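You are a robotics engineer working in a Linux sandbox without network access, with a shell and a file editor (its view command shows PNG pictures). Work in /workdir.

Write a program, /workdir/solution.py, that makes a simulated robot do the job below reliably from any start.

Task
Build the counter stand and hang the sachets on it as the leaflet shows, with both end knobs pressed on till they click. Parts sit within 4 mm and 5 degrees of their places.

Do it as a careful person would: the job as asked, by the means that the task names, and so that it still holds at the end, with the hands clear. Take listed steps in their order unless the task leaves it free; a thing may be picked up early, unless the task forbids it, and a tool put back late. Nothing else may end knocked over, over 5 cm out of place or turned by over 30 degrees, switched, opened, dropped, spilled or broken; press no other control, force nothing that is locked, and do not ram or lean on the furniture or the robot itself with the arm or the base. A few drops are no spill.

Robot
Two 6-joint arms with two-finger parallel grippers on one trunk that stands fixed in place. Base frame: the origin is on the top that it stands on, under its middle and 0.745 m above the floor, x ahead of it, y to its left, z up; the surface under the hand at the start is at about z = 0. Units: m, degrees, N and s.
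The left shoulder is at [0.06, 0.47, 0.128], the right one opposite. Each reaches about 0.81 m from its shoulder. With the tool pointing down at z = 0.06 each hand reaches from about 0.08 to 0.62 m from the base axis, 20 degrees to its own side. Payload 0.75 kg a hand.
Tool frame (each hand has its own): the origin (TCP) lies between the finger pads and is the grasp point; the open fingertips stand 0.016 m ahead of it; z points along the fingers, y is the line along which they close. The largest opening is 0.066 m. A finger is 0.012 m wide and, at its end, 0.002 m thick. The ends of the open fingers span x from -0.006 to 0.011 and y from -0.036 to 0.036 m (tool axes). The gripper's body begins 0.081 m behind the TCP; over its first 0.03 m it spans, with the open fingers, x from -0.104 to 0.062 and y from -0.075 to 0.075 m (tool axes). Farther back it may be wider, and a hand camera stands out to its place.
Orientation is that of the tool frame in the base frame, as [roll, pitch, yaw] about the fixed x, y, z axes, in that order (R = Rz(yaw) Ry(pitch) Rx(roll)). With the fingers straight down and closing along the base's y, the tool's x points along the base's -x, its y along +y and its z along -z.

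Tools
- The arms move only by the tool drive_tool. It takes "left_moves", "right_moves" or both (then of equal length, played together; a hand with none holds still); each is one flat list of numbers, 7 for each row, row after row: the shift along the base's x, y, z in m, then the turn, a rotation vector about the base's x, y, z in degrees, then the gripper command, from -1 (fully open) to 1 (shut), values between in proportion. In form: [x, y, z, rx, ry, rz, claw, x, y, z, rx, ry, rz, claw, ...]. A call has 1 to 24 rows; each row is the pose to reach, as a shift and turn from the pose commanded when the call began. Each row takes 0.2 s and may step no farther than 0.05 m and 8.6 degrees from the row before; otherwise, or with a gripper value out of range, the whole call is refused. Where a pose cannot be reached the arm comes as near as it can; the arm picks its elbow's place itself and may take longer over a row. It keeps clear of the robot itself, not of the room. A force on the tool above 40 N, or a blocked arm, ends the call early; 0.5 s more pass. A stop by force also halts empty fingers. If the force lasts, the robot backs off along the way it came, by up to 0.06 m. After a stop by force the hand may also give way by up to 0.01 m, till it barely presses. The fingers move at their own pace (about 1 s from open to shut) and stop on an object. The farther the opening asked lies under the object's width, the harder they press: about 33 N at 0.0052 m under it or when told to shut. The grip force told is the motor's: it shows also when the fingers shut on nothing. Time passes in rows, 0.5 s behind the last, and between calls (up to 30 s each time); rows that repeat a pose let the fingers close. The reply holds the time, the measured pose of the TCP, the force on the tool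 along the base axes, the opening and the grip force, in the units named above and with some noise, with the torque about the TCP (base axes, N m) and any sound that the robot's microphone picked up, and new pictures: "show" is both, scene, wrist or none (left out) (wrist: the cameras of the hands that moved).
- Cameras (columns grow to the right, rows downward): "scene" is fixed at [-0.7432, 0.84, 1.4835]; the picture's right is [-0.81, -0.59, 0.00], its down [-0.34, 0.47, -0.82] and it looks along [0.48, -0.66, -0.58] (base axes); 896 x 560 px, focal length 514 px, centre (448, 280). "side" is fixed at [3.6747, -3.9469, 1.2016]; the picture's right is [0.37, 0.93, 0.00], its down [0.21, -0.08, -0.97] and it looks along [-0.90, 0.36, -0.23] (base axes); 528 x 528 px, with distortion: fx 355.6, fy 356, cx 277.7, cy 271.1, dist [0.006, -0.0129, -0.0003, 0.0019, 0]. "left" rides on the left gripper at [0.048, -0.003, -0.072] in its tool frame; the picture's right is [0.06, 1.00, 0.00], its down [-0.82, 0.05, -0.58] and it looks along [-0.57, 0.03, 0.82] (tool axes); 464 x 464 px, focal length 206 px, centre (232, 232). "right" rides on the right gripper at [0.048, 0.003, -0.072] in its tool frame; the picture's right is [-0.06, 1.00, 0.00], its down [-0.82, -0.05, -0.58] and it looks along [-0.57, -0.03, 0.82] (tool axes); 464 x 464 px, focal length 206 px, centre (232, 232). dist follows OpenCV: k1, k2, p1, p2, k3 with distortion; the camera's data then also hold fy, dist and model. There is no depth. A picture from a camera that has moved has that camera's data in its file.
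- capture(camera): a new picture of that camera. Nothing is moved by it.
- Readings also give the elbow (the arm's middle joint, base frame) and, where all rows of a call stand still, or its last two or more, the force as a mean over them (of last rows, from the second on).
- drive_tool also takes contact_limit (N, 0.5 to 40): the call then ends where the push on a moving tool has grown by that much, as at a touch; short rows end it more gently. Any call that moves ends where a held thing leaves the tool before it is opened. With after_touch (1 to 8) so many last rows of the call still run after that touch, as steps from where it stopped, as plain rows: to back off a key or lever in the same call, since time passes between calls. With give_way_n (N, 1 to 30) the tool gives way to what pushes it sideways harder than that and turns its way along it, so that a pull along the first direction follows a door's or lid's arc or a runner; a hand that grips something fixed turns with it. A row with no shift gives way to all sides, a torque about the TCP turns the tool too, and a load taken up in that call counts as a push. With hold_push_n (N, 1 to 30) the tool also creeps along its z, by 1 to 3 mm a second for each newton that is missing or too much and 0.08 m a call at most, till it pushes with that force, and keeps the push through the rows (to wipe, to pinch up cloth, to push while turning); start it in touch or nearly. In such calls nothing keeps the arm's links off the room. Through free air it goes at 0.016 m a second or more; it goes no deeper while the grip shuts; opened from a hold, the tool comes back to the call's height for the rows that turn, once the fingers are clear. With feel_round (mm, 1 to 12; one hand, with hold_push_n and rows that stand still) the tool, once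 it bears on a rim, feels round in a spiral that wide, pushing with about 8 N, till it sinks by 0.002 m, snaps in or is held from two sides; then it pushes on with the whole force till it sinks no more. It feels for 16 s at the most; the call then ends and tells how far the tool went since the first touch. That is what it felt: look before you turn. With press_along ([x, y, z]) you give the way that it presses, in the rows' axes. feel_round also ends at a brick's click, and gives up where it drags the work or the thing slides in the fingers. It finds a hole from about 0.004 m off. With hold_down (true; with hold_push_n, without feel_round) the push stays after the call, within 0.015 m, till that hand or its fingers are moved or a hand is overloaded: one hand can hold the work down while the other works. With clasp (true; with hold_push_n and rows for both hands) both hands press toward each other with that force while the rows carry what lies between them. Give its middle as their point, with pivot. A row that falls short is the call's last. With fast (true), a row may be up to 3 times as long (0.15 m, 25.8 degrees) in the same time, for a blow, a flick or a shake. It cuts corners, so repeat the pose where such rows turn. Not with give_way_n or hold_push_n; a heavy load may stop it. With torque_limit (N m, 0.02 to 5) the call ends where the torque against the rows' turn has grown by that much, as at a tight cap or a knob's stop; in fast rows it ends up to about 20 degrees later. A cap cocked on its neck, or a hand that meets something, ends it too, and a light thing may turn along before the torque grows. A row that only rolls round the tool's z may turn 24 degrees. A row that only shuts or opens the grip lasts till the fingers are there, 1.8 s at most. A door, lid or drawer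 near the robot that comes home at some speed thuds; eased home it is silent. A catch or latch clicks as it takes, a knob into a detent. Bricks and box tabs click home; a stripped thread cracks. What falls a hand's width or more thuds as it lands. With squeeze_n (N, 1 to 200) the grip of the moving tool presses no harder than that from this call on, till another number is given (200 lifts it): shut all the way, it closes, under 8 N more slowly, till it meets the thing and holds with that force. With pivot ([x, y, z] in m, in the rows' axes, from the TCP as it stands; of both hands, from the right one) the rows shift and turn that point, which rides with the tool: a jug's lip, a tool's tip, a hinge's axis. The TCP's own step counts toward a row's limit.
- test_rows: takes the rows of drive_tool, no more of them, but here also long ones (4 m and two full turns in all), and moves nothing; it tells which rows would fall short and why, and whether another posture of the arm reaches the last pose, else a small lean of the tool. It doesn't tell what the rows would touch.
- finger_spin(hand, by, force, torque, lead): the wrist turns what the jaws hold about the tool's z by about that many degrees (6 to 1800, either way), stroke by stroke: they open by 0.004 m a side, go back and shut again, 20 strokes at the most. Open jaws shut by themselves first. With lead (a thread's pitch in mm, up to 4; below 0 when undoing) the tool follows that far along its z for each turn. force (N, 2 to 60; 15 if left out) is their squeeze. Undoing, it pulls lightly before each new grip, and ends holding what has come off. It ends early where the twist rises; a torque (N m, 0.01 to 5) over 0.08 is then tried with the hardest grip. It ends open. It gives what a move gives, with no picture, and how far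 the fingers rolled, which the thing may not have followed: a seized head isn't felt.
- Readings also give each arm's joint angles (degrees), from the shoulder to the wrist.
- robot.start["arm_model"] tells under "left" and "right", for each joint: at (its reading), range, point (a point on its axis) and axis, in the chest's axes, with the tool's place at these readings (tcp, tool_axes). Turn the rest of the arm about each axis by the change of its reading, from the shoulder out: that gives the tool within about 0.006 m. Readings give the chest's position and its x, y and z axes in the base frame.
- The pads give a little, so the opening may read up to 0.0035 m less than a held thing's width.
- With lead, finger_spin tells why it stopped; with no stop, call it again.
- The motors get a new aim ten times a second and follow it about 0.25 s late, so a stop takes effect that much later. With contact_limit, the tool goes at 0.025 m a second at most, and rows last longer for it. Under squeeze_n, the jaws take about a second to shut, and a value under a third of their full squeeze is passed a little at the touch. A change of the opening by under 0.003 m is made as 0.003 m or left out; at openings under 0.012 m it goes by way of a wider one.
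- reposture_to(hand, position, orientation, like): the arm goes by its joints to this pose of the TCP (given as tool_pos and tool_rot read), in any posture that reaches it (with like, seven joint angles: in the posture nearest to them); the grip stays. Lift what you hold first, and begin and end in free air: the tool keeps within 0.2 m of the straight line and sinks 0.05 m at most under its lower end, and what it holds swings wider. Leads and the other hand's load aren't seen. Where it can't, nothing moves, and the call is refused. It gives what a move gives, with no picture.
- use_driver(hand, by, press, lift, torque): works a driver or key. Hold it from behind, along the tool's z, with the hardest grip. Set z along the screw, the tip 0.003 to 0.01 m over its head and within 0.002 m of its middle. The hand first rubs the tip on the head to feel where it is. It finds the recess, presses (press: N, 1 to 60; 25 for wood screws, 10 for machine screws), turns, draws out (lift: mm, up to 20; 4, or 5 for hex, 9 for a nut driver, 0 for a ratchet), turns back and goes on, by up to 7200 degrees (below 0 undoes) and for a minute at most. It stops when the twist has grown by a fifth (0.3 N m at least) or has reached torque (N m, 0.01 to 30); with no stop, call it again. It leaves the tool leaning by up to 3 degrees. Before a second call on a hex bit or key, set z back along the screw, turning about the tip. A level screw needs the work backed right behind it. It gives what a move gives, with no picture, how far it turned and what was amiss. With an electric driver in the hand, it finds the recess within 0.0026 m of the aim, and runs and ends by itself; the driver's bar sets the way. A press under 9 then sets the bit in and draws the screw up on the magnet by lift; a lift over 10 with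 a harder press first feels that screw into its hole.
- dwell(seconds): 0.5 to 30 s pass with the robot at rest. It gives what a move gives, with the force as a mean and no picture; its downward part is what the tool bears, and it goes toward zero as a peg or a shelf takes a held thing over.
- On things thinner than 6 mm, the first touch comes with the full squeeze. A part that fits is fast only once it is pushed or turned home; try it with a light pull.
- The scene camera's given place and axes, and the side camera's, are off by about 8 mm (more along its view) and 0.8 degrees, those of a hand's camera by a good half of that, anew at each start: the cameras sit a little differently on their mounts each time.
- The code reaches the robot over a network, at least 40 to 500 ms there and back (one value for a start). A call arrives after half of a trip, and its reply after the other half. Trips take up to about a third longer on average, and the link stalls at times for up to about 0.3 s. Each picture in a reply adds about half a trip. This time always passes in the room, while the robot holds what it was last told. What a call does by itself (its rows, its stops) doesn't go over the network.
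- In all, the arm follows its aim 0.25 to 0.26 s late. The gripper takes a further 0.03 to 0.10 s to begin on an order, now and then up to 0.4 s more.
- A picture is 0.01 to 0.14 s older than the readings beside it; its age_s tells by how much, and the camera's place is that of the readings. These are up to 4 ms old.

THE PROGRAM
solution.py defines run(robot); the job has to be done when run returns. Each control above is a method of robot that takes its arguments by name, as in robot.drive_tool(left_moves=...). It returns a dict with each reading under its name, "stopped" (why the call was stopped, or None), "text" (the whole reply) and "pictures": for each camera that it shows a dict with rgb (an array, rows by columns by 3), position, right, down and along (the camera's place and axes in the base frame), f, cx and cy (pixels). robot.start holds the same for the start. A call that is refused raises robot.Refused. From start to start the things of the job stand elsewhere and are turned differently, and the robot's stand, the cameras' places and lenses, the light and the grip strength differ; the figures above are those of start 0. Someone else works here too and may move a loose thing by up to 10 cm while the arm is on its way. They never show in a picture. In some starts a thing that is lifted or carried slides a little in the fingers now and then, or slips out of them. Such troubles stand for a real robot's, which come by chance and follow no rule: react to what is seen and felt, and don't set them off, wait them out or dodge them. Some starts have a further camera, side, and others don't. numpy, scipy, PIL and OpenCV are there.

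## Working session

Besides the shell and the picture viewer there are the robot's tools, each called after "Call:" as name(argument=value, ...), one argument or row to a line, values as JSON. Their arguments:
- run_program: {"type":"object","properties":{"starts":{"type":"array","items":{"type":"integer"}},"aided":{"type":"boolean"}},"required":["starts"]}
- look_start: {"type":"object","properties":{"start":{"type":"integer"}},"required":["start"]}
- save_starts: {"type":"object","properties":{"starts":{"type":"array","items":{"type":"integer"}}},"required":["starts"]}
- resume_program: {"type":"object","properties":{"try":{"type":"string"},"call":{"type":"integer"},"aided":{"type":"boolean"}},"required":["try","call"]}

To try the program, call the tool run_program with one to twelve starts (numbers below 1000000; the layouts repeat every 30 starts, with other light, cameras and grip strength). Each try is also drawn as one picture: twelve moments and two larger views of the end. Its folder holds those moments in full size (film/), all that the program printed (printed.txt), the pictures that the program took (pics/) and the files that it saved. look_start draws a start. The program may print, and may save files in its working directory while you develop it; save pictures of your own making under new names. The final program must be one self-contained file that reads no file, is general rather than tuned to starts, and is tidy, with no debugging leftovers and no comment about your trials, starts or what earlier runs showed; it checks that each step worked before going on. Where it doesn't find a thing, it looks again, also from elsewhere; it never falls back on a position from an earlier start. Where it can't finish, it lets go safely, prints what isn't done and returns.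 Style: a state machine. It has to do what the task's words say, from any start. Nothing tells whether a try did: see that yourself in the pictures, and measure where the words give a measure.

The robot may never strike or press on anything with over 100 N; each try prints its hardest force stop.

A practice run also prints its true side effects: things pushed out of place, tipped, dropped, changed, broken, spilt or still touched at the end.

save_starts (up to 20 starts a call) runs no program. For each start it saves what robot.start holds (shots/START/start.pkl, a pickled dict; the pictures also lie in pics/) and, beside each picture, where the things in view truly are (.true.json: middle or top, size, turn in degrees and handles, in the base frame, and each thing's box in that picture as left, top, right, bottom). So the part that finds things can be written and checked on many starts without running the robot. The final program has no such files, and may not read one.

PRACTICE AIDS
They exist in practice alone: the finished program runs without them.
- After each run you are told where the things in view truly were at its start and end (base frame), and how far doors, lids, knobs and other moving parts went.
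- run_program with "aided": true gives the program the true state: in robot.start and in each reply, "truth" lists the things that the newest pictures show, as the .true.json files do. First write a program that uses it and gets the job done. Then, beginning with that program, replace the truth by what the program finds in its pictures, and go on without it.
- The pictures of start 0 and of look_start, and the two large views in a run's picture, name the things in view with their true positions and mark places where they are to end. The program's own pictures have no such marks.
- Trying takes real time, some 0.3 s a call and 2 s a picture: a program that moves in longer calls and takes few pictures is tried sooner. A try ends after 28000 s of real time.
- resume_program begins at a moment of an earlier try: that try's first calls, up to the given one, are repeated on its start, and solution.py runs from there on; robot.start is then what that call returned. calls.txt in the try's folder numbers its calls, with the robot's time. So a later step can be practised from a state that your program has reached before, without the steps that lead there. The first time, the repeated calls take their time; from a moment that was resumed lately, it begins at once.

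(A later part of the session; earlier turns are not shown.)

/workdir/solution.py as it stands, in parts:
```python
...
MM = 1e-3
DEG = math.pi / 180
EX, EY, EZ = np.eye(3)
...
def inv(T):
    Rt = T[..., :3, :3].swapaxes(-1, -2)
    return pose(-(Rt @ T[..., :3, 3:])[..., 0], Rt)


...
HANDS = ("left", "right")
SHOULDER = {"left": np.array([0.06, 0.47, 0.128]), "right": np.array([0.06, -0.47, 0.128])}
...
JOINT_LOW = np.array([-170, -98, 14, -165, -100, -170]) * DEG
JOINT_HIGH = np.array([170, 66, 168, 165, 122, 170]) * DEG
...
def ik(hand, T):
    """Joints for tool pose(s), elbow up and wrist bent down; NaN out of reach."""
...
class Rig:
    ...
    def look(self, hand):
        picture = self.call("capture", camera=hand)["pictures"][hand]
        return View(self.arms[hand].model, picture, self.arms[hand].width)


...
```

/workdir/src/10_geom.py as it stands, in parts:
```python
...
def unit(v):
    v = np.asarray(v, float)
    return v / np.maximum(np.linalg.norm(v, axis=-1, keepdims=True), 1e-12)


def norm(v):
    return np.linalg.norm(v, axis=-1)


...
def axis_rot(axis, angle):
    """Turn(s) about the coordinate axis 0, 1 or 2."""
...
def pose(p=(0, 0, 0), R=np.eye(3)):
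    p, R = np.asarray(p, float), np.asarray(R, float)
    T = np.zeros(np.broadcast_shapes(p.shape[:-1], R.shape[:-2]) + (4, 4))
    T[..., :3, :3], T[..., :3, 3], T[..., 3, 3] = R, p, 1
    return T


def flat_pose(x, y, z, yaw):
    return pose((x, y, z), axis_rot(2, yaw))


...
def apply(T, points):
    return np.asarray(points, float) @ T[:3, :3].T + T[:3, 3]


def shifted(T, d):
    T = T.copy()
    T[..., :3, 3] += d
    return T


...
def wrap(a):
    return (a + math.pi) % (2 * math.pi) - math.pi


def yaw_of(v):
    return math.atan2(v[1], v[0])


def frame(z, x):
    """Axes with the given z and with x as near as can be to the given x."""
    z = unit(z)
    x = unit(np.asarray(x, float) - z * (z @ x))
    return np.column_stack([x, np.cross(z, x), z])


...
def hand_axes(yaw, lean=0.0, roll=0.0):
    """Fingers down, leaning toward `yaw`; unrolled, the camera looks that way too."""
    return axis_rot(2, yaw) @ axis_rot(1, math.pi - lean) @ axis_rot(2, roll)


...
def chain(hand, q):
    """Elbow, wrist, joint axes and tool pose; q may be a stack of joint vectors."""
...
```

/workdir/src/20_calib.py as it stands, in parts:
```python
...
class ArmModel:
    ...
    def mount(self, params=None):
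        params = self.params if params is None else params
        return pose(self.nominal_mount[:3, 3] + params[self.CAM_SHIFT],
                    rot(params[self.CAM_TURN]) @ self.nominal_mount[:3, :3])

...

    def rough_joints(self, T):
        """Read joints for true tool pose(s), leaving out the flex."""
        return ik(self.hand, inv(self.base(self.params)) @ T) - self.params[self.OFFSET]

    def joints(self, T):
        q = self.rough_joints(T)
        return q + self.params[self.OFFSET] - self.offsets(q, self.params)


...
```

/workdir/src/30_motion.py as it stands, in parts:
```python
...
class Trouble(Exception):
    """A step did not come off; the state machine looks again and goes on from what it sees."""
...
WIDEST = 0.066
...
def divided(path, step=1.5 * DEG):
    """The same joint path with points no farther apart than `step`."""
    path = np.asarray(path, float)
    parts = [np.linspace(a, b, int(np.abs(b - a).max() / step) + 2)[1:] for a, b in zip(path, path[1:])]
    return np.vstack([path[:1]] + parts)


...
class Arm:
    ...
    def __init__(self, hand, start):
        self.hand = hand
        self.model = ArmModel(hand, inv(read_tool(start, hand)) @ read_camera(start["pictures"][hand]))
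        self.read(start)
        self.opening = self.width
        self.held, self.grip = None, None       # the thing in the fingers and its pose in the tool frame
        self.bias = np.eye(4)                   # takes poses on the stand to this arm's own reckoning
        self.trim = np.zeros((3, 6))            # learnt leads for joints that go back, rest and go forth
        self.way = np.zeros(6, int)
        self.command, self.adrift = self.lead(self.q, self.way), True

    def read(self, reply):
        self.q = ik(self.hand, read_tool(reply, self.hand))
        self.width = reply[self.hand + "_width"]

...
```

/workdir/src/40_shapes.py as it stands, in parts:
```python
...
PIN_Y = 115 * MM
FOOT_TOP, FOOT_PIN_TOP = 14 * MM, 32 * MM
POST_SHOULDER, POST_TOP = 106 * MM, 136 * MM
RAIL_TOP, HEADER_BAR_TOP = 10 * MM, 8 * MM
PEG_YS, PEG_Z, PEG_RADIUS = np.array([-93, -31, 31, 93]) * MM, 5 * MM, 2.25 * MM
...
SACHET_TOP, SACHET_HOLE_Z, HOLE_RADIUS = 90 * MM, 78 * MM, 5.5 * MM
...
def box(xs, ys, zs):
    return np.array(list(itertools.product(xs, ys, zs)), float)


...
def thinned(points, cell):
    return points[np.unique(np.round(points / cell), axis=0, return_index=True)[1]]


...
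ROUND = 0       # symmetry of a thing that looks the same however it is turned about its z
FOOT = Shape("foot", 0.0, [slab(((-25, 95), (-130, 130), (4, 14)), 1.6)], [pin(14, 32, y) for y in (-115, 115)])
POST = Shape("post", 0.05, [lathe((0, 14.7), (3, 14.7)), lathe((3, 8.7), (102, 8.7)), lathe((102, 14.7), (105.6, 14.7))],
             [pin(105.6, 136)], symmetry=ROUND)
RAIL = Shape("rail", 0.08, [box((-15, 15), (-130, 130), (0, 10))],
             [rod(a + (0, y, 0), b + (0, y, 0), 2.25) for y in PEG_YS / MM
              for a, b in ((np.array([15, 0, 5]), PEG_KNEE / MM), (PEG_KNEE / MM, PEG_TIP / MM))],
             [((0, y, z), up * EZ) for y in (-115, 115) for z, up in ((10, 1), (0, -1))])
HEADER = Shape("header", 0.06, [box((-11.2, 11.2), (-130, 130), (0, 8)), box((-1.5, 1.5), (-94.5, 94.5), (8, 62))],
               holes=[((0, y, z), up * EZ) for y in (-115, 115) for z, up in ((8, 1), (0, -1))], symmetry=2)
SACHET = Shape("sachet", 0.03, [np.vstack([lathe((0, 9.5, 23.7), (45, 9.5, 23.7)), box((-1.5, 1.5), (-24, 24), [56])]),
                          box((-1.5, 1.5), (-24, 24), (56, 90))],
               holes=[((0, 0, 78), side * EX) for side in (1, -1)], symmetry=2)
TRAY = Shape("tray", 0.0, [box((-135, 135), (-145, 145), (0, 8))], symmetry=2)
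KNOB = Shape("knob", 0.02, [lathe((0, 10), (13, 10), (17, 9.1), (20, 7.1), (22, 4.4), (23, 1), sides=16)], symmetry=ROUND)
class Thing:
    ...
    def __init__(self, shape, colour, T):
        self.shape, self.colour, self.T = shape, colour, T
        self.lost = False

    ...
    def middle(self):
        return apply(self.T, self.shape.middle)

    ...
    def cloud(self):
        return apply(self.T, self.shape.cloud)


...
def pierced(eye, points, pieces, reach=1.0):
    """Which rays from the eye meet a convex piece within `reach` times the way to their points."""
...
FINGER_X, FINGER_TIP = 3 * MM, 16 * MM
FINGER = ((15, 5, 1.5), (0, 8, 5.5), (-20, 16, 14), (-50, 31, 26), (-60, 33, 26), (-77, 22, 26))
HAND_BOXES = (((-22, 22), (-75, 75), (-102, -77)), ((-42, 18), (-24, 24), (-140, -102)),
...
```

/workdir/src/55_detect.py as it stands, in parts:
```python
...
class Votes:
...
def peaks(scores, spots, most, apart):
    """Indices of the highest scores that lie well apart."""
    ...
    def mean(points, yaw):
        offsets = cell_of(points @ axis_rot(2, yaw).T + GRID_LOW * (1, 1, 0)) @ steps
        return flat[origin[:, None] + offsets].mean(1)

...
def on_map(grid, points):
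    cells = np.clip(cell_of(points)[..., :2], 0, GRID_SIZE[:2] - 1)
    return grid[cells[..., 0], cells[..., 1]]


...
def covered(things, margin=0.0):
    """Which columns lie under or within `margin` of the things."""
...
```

```bash
cd /workdir; cat > src/60_room.py <<'E'
# ----------------------------------------------------------------------------
# Keeping clear.  An arm is a set of balls, everything else a cloud of points.
# ----------------------------------------------------------------------------
def finger_balls():
    """Balls (x, y, z, radius) of the finger on the +y side, its pad at y = 0."""
    heights, halves, thicknesses = np.array(FINGER[::-1], float).T
    balls = []
    for z in (13.5, 8, 2, -5, -13, -23, -35, -50, -67):
        half, radius = np.interp(z, heights, halves), max(np.interp(z, heights, thicknesses) / 2, 1.5)
        balls += [(FINGER_X / MM + x, radius, z, radius) for x in np.linspace(radius - half, half - radius, 3)]
    return np.array(balls) * MM


FINGER_BALLS = finger_balls()
BODY_BALLS = np.array([(x, y, -90, 18) for x in (-9, 9) for y in np.linspace(-62, 62, 7)]
                      + [(x, 0, -120, 33) for x in (-5, -30, -55, -77, -98)]
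                      + [(x, 0, -86, 19) for x in (32, 50)]
                      + [(0, 0, z, 46) for z in (-160, -185, -210)]) * MM
LINK_RADIUS = 0.045
SPHERE = unit(box(*[(-1, 0, 1)] * 3)[np.arange(27) != 13])
ROBOT_COLUMNS = [((0, 0, 0), (0, 0, 0.09), 0.05), ((0, 0, 0.09), (-0.16, 0, 0.58), 0.03),
                 *[(s * (1, 1, 0), s * (1, 1, height), radius) for s in SHOULDER.values()
                   for height, radius in ((0.08, 0.105), (1.1, 0.062))]]


def hand_balls(opening):
    finger = FINGER_BALLS + (0, opening / 2, 0, 0)
    return np.vstack([finger, finger * (1, -1, 1, 1), BODY_BALLS])


def arm_balls(arm, q, opening, laden):
    """Centres and radii of the balls of an arm at a stack of joint vectors."""
    balls = hand_balls(opening)
    if laden and arm.held:
        points = apply(arm.grip, thinned(arm.held.shape.cloud, 12 * MM))
        balls = np.vstack([balls, np.column_stack([points, np.full(len(points), 2 * MM)])])
    elbow, wrist, tool = arm.model.limbs(q)
    along = np.linspace(0, 1, 7)[:, None]
    links = np.concatenate([elbow[:, None] + along * (wrist - elbow)[:, None],
                            elbow[:, None] + along[1:3] * (SHOULDER[arm.hand] - elbow)[:, None]], 1)
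    centres = balls[:, :3] @ tool[:, :3, :3].swapaxes(1, 2) + tool[:, None, :3, 3]
    return np.concatenate([centres, links], 1), np.r_[balls[:, 3], np.full(links.shape[1], LINK_RADIUS)]


def arm_cloud(arm, q, opening):
    centres, radii = arm_balls(arm, np.atleast_2d(q), opening, True)
    return thinned((centres[:, :, None] + (radii[:, None, None] + 5 * MM) * SPHERE).reshape(-1, 3), 5 * MM)


def strain(q):
    """How awkward postures are; infinite out of reach."""
    room = np.minimum(q - JOINT_LOW, JOINT_HIGH - q)
    cost = (np.sum(np.maximum(1 - room / (22 * DEG), 0) ** 2, -1) + 2 * np.maximum(1 - q[..., 4] / (30 * DEG), 0) ** 2
            + 0.12 * q[..., 3] ** 2 + 0.04 * q[..., 5] ** 2)
    return np.where((room.min(-1) > 2 * DEG) & (q[..., 4] > 10 * DEG), cost, np.inf)


class Room:
    """What one arm has to keep clear of."""
    FAR = 0.09

    def __init__(self, arm, clouds, ground):
        self.arm, self.ground, self.tree = arm, ground, cKDTree(np.vstack(clouds), balanced_tree=False)

    def gaps(self, q, opening, laden=False):
        """The least clearance of the arm at each of a stack of joint vectors."""
        centres, radii = arm_balls(self.arm, q, opening, laden)
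        near = np.minimum(self.tree.query(centres, eps=0.1, distance_upper_bound=self.FAR)[0], self.FAR)
        above = centres[..., 2] - on_map(self.ground, centres) + 6 * MM
        return (np.minimum(near, above) - radii).min(-1)

    def costs(self, tools, opening, wanted=7 * MM):
        """How ill the hand fits each row of tool poses; infinite where it does not."""
        q = self.arm.model.rough_joints(tools)
        cost = strain(q).max(-1)
        fits = np.isfinite(cost) & (np.ptp(q, axis=-2).max(-1) < 150 * DEG)
        gaps = np.zeros(cost.shape)
        if fits.any():
            gaps[fits] = self.gaps(q[fits].reshape(-1, 6), opening).reshape(-1, q.shape[-2]).min(1)
        return np.where(gaps > 0, cost + 3 * np.maximum(1 - gaps / wanted, 0) ** 2, np.inf)

    def exits(self, q, opening):
        """Straight ways out from a posture, each with the clearance at its end."""
        T = self.arm.model.tool(q)
        home = unit((SHOULDER[self.arm.hand] - T[:3, 3]) * (1, 1, 0))
        found = [(q[None], self.gaps(q[None], opening, True)[0])]
        for way in (EZ, unit(EZ + home), -T[:3, 2], unit(0.4 * EZ + home), unit(0.5 * EZ - EX)):
            path = self.arm.model.joints(pose(T[:3, 3] + np.outer(np.arange(21) * 0.01, way), T[:3, :3]))
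            path = path[:np.argmin(np.r_[True, np.isfinite(strain(path[1:])), False])]
            path[0] = q
            gaps = self.gaps(path, opening, True)
            free = np.minimum.accumulate(gaps) > min(gaps[0] - 2 * MM, 8 * MM)
            found += [(path[:n + 1], gaps[n]) for n in (3, 6, 10, 15, 20) if n < len(path) and free[n]]
        return found

    def route(self, start, goal, opening):
        """Joint paths, one after the other, that lead clear of everything; None if there are none."""
        def length(a, b):
            return np.abs(b - a) @ (1, 1, 1, 0.4, 0.5, 0.3)

        def lifted(q, by):
            return np.clip(q + by * DEG * np.array([0, -1, 0.3, 0, 0.5, 0]), JOINT_LOW, JOINT_HIGH)

        ways, rest = [], rest_joints(self.arm)
        for (out, out_gap), (back, back_gap) in itertools.product(self.exits(start, opening), self.exits(goal, opening)):
            a, b = out[-1], back[-1]
            for via in ([], [lifted((a + b) / 2, 15)], [lifted(a, 20), lifted(b, 20)], [rest], [lifted(rest, 20)]):
                corners = np.array([a, *via, b])
                cost = length(corners[:-1], corners[1:]).sum() + 0.03 * (len(out) + len(back)) + 0.2 * len(via)
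                ways.append((cost, min(out_gap, back_gap), out, corners, back))
        ways.sort(key=lambda way: way[0])
        for margin in (0.028, 0.016, 0.007):
            for _, _, out, corners, back in [way for way in ways if way[1] > margin][:150]:
                path = divided(corners, 2.5 * DEG)
                if all(self.gaps(part, opening, True).min() > margin for part in (path[::5], path)):
                    return [part for part in (out, corners, back[::-1]) if len(part) > 1]
        return None


def rest_joints(arm):
    side = np.sign(SHOULDER[arm.hand][1])
    return ik(arm.hand, pose((0.26, 0.4 * side, 0.28), hand_axes(-20 * DEG * side)))
E
cat > src/62_grasps.py <<'E'
# ----------------------------------------------------------------------------
# Grasps (tool poses in the thing's frame) and the places that the leaflet shows.
# ----------------------------------------------------------------------------
Grasp = namedtuple("Grasp", "G width opening squeeze back cost")
HOVER = 0.05        # how far over a grasp the hand stops to look, and how far it lifts or backs off


def pinches(shape, leans, tip, width, spare, yaws=(0,), squeeze=200, lying=False):
    """Grasps with the fingertips' middle at tip(sin, cos of the lean), in mm along the yaw and up."""
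    grasps = []
    for yaw, lean, roll in itertools.product(np.radians(yaws), np.radians(leans), (0, math.pi)):
        ahead, up = tip(math.sin(lean), math.cos(lean))
        R = hand_axes(yaw, lean, roll)
        G = pose(axis_rot(2, yaw) @ (ahead, 0, up) * MM - R @ (FINGER_X, 0, FINGER_TIP), R)
        body = cKDTree(shape.cloud).query(apply(G, BODY_BALLS[:, :3]))[0] - BODY_BALLS[:, 3]
        if body.min() > 3 * MM:
            grasps.append(Grasp(G, width * MM, min((width + spare) * MM, WIDEST), squeeze,
                                -R[:, 2] if lying else EZ, 0.0 if lying else 1.5 * lean ** 2))
    return grasps


STANDING_GRASPS = {
    FOOT: pinches(FOOT, (0, 15, 28, 40), lambda s, c: (9 * s, 16.5 + 5 * s), 9, 22, range(0, 360, 15)),
    POST: pinches(POST, (0, 15, 28, 40), lambda s, c: (11 * s, 108.5 + 5 * s), 9, 20),
    RAIL: pinches(RAIL, (0, 15, 28, 40), lambda s, c: (5 * s, 1.5 + 5 * s), 30, 16, (90, -90)),
    HEADER: pinches(HEADER, (0, 15, 28, 40, 50), lambda s, c: (12 * s, 34), 3, 20, (90,)),
    SACHET: pinches(SACHET, (0, 12, 24, 35, 45), lambda s, c: (7 * s - 16, 67 + 3 * s), 3, 11, (90,)),
    KNOB: pinches(KNOB, (0, 15, 30), lambda s, c: (6 * s, 3 + 5 * s), 20, 16)}
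LYING_GRASPS = {
    POST: pinches(POST, (45, 60, 75, 90), lambda s, c: (12 - 5 * c, 62 - 10 * c), 17.4, 18, lying=True),
    SACHET: pinches(SACHET, (45, 60, 75, 90), lambda s, c: (7.5 - 5 * c, 30 - 6 * c), 47, 19, squeeze=6, lying=True),
    KNOB: pinches(KNOB, (45, 60), lambda s, c: (8 - 5 * c, 2.5 + 5 * s), 20, 16, lying=True)}


def grasps_of(shape, T):
    return (STANDING_GRASPS if T[2, 2] > math.cos(40 * DEG) else LYING_GRASPS).get(shape, [])


def stances(shape, T):
    """The poses in which a thing is just the same; when it lies, its x points down."""
    if T[2, 2] > math.cos(40 * DEG):
        count = shape.symmetry or 24
        return T @ pose(R=axis_rot(2, np.arange(count) * 2 * math.pi / count))
    if shape.symmetry == ROUND:
        return pose(T[:3, 3], frame(T[:3, 2], -EZ))[None]
    return (T @ flat_pose(0, 0, 0, math.pi * (T[2, 0] > 0 and shape.symmetry == 2)))[None]


def spun_like(shape, T, like):
    """Of the poses in which a thing is just the same, the one nearest to another."""
    if shape.symmetry == ROUND:
        return pose(T[:3, 3], frame(T[:3, 2], like[:3, 0]))
    return T @ flat_pose(0, 0, 0, math.pi * (T[:3, 1] @ like[:3, 1] < 0 and shape.symmetry == 2))


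class Place:
    """Where a thing belongs.  Its way lists shifts from the seat: ready, poised, ..., engaged, ..."""

    def __init__(self, step, shape, colour, y=0.0):
        self.step, self.shape, self.colour, self.y, self.thing = step, shape, colour, y, None

    def __str__(self):
        return "step %d, %s %s" % (self.step, self.colour, self.shape.kind)


class PinPlace(Place):
    """On one or two pins, given as (place below, tip of its pin); the seat is `depth` under the tips."""

    def __init__(self, step, shape, colour, pins, depth):
        super().__init__(step, shape, colour, np.mean([below.y + tip[1] for below, tip in pins]))
        self.pins, self.supports = pins, [below for below, _ in pins]
        self.holes = np.array([(0, below.y + tip[1] - self.y, 0) for below, tip in pins])
        self.ready, self.poised = (depth + 14 * MM) * EZ, (depth + 4 * MM) * EZ
        self.entry, self.onward = [(depth - 7 * MM) * EZ], [-1.5 * MM * EZ]
        self.depth = depth

    def seat(self):
        tips = np.array([apply(below.thing.T, tip) for below, tip in self.pins])
        yaw = yaw_of(tips[-1] - tips[0]) - math.pi / 2 if len(tips) > 1 else 0.0
        return flat_pose(*tips.mean(0) - self.depth * EZ, yaw)


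class PegPlace(Place):
    """On a peg of a rail."""
    OUT, SLACK = 32 * MM, HOLE_RADIUS - PEG_RADIUS

    def __init__(self, step, colour, rail, y):
        super().__init__(step, SACHET, colour, y)
        self.supports, self.holes = [rail], np.array([SACHET_HOLE_Z * EZ])
        self.ready, self.poised, *way = [np.array([x - self.OUT, 0, z - PEG_Z + self.SLACK]) for x, z in np.array(
            [(80, 12), (68, 12), (62, 11.5), (55, 8), (49, 5.3), (32, 5), (32, 1.5)]) * MM]
        self.entry, self.onward = way[:2], way[2:]

    def seat(self):
        rail = self.supports[0].thing.T
        hole = apply(rail, (self.OUT, self.y, PEG_Z)) - self.SLACK * EZ
        return flat_pose(*hole - SACHET_HOLE_Z * EZ, yaw_of(rail[:3, 0]))


def leaflet():
    """The places in the leaflet's order.  Seen from the front, the stand's y runs to the right."""
    foot, tip = Place(1, FOOT, "grey"), POST_TOP * EZ
    pin = POST_TOP - POST_SHOULDER
    black = [PinPlace(2, POST, "black", [(foot, (0, y, FOOT_PIN_TOP))], FOOT_PIN_TOP - FOOT_TOP) for y in (-PIN_Y, PIN_Y)]
    lower = PinPlace(3, RAIL, "red", [(post, tip) for post in black], pin)
    chrome = [PinPlace(5, POST, "chrome", [(post, tip)], pin - RAIL_TOP) for post in black]
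    upper = PinPlace(6, RAIL, "red", [(post, tip) for post in chrome], pin)
    row = ("orange", "green", "blue", "purple")
    return [foot, *black, lower, *[PegPlace(4, colour, lower, y) for colour, y in zip(row, PEG_YS)],
            *chrome, upper, *[PegPlace(7, colour, upper, y) for colour, y in zip(row[::-1], PEG_YS)],
            PinPlace(8, HEADER, "yellow", [(post, tip) for post in chrome], pin - RAIL_TOP),
            *[PinPlace(9, KNOB, "gold", [(post, tip)], pin - RAIL_TOP - HEADER_BAR_TOP) for post in chrome]]
E
cat > src/65_plan.py <<'E'
# ----------------------------------------------------------------------------
# Planning: which hand takes what by which grasp, and from where to look.
# ----------------------------------------------------------------------------
Carry = namedtuple("Carry", "cost hand thing grasp stance goal place")      # no place: to be parked at the goal
Slide = namedtuple("Slide", "cost path grasps")
STAND_X = 0.27      # where the line of pins is to be, so that both arms reach all of the stand


def other_hand(hand):
    return HANDS[1 - HANDS.index(hand)]


def cheapest(plans):
    return min((plan for plan in plans if plan and plan.cost < np.inf), key=lambda plan: plan.cost, default=None)


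def best_ends(room, grasps, poses, shifts):
    """For each grasp, the cost of the best of a thing's poses and that pose; the hand passes the shifts."""
    if not grasps:
        return np.zeros(0), poses[:0]
    tools = poses[None] @ np.array([grasp.G for grasp in grasps])[:, None]
    backs = np.einsum("pij,gj->gpi", poses[:, :3, :3], np.array([grasp.back for grasp in grasps]))
    ways = np.stack([shifted(tools, 0 * backs + shift) for shift in (np.zeros(3), *shifts(backs))], 2)
    costs = room.costs(ways, grasps[0].opening)
    return costs.min(1), poses[costs.argmin(1)]


class Planner:
    def __init__(self, bench):
        self.bench, self.arms = bench, bench.rig.arms

    def pick_ends(self, room, shape, T):
        return best_ends(room, grasps_of(shape, T), stances(shape, T), lambda back: (HOVER / 2 * EZ, (HOVER + 0.005) * EZ))

    def put_ends(self, room, grasps, shape, goal, ready):
        return best_ends(room, grasps, stances(shape, goal), lambda back: (ready / 2, ready, HOVER / 2 * back, HOVER * back))

    @staticmethod
    def joined(hand, thing, grasps, picks, puts, place):
        costs = picks[0] + puts[0] + [grasp.cost for grasp in grasps]
        if len(costs):
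            k = costs.argmin()
            return Carry(costs[k], hand, thing, grasps[k], picks[1][k], puts[1][k], place)

    def place_ends(self, room, grasps, place):
        seat = place.seat()
        return self.put_ends(room, grasps, place.shape, seat, seat[:3, :3] @ place.ready)

    def direct(self, thing, place):
        """The best way to take a thing straight to its place."""
        if thing.shape is SACHET and not thing.upright:
            return None
        grasps, plans = grasps_of(thing.shape, thing.T), []
        for hand in HANDS:
            room = self.bench.room(hand, without=[thing])
            picks = self.pick_ends(room, thing.shape, thing.T)
            if np.isfinite(picks[0]).any():
                plans.append(self.joined(hand, thing, grasps, picks, self.place_ends(room, grasps, place), place))
        return cheapest(plans)

    def parking_spots(self, thing, keep_out, near):
        """Free poses on the bench top, the best first."""
        bench = self.bench
        taken = covered([other for other in bench.things if other is not thing]) | ~bench.where | keep_out
        clear = ndimage.distance_transform_edt(~taken) * CELL - norm(thing.shape.corners[:, :2]).max()
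        worth = 1 + 8 * np.minimum(clear, 0.035) - norm(SPOTS - near[:2]) - 2 * np.maximum(SPOTS[..., 0] - 0.45, 0)
        spots = SPOTS[clear > 0.012]
        return [spots[i] for i in peaks(worth[clear > 0.012], spots, 30, 0.035)]

    def parking(self, thing, place=None, keep_out=False):
        """The best way to stand a thing where it can be taken again, for a given place or at all."""
        shape = thing.shape
        rooms = {hand: self.bench.room(hand, without=[thing]) for hand in HANDS}
        holders = [hand for hand in HANDS if self.arms[hand].held is thing]
        if holders:
            arm = self.arms[holders[0]]
            grasps, picks = [arm.grasp._replace(G=inv(arm.grip))], {arm.hand: (np.zeros(1), thing.T[None])}
        else:
            grasps = grasps_of(shape, thing.T)
            picks = {hand: self.pick_ends(rooms[hand], shape, thing.T) for hand in HANDS}
        picks = {hand: ends for hand, ends in picks.items() if np.isfinite(ends[0]).any()}
        later = STANDING_GRASPS[shape]
        onward = {hand: np.array([grasp.cost for grasp in later]) + (self.place_ends(rooms[hand], later, place)[0] if place else 0)
                  for hand in HANDS}
        near = place.seat()[:3, 3] - 0.15 * EX if place else thing.middle
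        yaws = [0] if shape.symmetry == ROUND else np.arange(0, 360 / shape.symmetry, 45) * DEG
        plans = []
        for rank, spot in enumerate(self.parking_spots(thing, keep_out, near) if picks else []):
            for goal in (flat_pose(*spot, 0, yaw) for yaw in yaws):
                first = cheapest(self.joined(hand, thing, grasps, picks[hand],
                                             self.put_ends(rooms[hand], grasps, shape, goal, HOVER * EZ), None) for hand in picks)
                if first:
                    then = min((self.pick_ends(rooms[hand], shape, goal)[0] + onward[hand]).min()
                               for hand in HANDS if np.isfinite(onward[hand]).any() or hand == first.hand)
                    plans += [first._replace(cost=first.cost + then + 0.1 * rank)] if then < np.inf else []
            if plans and 0.1 * rank + 1.5 > cheapest(plans).cost:
                break
        return cheapest(plans)

    def next_carry(self, places, vacant):
        """The next carry toward filling the vacant places of one step, the farthest reach first."""
        loose = [thing for thing in self.bench.loose(places) if not thing.lost]

        def candidates(place):
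            twin = [p for p in places if p is not place and p.thing is None and (p.shape, p.colour) == (place.shape, place.colour)]
            things = [thing for thing in loose if (thing.shape, thing.colour) == (place.shape, place.colour)]
            here, there = [apply(places[0].thing.T, (0, p.y, 0))[1] for p in (place, (twin or [place])[0])]
            return sorted(things, key=lambda thing: (thing.middle[1] - here) ** 2 - 1.01 * bool(twin) * (thing.middle[1] - there) ** 2)

        def reach(place):
            return min([norm(place.seat()[:3, 3] - SHOULDER["left" if thing.middle[1] > 0 else "right"])
                        for thing in candidates(place)[:1]], default=0)

        for place in sorted(vacant, key=reach, reverse=True):
            for thing in candidates(place):
                carry = self.direct(thing, place)
                if not carry or carry.cost > 4:
                    relay = self.parking(thing, place)
                    carry = cheapest([carry, relay and relay._replace(cost=relay.cost + 2 + 3 * thing.parked)])
                if carry:
                    return carry
        for thing in candidates(vacant[0]):
            tree = cKDTree(thing.cloud())
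            for distance, _, neighbour in sorted((tree.query(other.cloud()[::5])[0].min(), k, other) for k, other in enumerate(loose)):
                carry = neighbour is not thing and distance < 0.08 and self.parking(neighbour, keep_out=covered([thing], 0.08))
                if carry:
                    return carry
        raise Trouble("no way was found to do %s" % vacant[0])

    def foot_path(self, foot):
        """Poses that slide the foot between the trays until it faces the robot."""
        sides = [apply(tray.T, TRAY.corners)[:, 1] for tray in self.bench.things if tray.shape is TRAY]
        low = max([side.max() for side in sides if side.mean() < 0], default=-1.0)
        high = min([side.min() for side in sides if side.mean() > 0], default=1.0)
        centre, yaw = FOOT.middle * (1, 1, 0), yaw_of(foot.T[:3, 0])
        start, path = apply(foot.T, centre), [flat_pose(*foot.T[:2, 3], 0, yaw)]
        for share in np.linspace(0, 1, 31)[1:]:
            turn = flat_pose(0, 0, 0, yaw + share * wrap(math.pi - yaw))
            half = min(apply(turn, FOOT.corners - centre)[:, 1].max() + 0.012, (high - low) / 2)
            x, y = start[:2] + share * (np.array([STAND_X - centre[0], 0]) - start[:2])
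            path.append(shifted(turn, (x, np.clip(y, low + half, high - half), 0)) @ pose(-centre))
        return np.array(path)

    def slide(self, foot, path):
        """A grasp for each hand, on a pin of the foot, that serves along as much of the path as can be."""
        rooms = {hand: self.bench.room(hand, without=[foot]) for hand in HANDS}
        for count in (31, 21, 13, 7):
            plans, poses = [], path[np.linspace(0, count - 1, 6).astype(int)]
            poses = np.concatenate([poses, shifted(poses[[0, -1]], HOVER * EZ)])
            for ys in ((-PIN_Y, PIN_Y), (PIN_Y, -PIN_Y)):
                options = []
                for hand, y in zip(HANDS, ys):
                    grasps = [grasp._replace(G=shifted(grasp.G, y * EY)) for grasp in STANDING_GRASPS[FOOT]]
                    tools = poses[None] @ np.array([grasp.G for grasp in grasps])[:, None]
                    costs = rooms[hand].costs(tools, grasps[0].opening, 0.015) + [grasp.cost for grasp in grasps]
                    options.append([(costs[k], grasps[k], arm_balls(self.arms[hand], self.arms[hand].model.rough_joints(tools[k]), 0.03, False))
                                    for k in np.argsort(costs)[:12] if costs[k] < np.inf])
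                for a, b in sorted(itertools.product(*options), key=lambda pair: pair[0][0] + pair[1][0]):
                    if (norm(a[2][0][:, :, None] - b[2][0][:, None]) - a[2][1][:, None] - b[2][1]).min() > 0.03:
                        plans.append(Slide(a[0] + b[0], path[:count], dict(zip(HANDS, (a[1], b[1])))))
                        break
            if plans:
                return cheapest(plans)
        raise Trouble("the foot's pins are out of reach")

    def vantage(self, hand, points, room, screens=(), unlike=(), distance=0.17, pitch=30 * DEG):
        """Joints from which the hand's camera sees the points, from another side than the `unlike` directions."""
        arm, target = self.arms[hand], points.mean(0)
        far, down, around, roll = (a.ravel() for a in np.meshgrid(
            distance * np.array([0.85, 1.05, 1.3, 1.6]), np.radians([12, 25, 38, 52, 68]),
            np.arange(24) * 15 * DEG, np.arange(8) * 45 * DEG))
        axes = axis_rot(2, around) @ axis_rot(1, math.pi / 2 + down) @ axis_rot(2, roll)
        sights, R = axes[..., 2], axes @ axis_rot(1, 14 * DEG)
        eyes = target - far[:, None] * sights
        q = arm.model.rough_joints(pose(eyes - R @ arm.model.mount()[:3, 3], R))
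        cost = (strain(q) + 3 * np.log(far / distance) ** 2 + 4 * (far - distance) + 2 * (down - pitch) ** 2
                + 0.12 * np.nan_to_num(np.abs(q - arm.q)).sum(1))
        for sight in unlike:
            cost = cost + 2 * (sights @ sight) ** 4
        order = [k for k in np.argsort(cost)[:400] if cost[k] < np.inf]
        gaps = room.gaps(q[order], arm.opening) if order else []
        plans = [(cost[k] + 3 * pierced(eyes[k], points, list(screens), 0.9).mean() + 30 * max(0.035 - gap_, 0), k)
                 for k, gap_ in zip(order, gaps) if gap_ > 0.018][:120]
        return [q[k] for _, k in sorted(plans)[:4]]
E
python - <<'E'
s=open('/workdir/src/20_calib.py').read()
s=s.replace('''    def rough_joints(self, T):''','''    def limbs(self, q):
        """True elbow, wrist and tool pose at read joints q."""
        elbow, wrist, _, tool = chain(self.hand, q + self.params[self.OFFSET])
        base = self.base(self.params)
        return apply(base, elbow), apply(base, wrist), base @ tool

    def rough_joints(self, T):''')
open('/workdir/src/20_calib.py','w').write(s)
s=open('/workdir/src/40_shapes.py').read()
s=s.replace("self.lost = False","self.lost, self.parked = False, 0")
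s=s.replace("FINGER = ((15, 5, 1.5), (0, 8, 5.5), (-20, 16, 14), (-50, 31, 26)","FINGER = ((15, 5, 1.5), (0, 8, 5.5), (-20, 15, 14), (-50, 30, 26)")
open('/workdir/src/40_shapes.py','w').write(s)
s=open('/workdir/src/30_motion.py').read()
s=s.replace("self.held, self.grip = None, None       # the thing in the fingers and its pose in the tool frame","self.held = self.grasp = self.grip = None       # the thing in the fingers, how, and its pose in the tool frame")
open('/workdir/src/30_motion.py','w').write(s)
E
```

```text
(no output)
```

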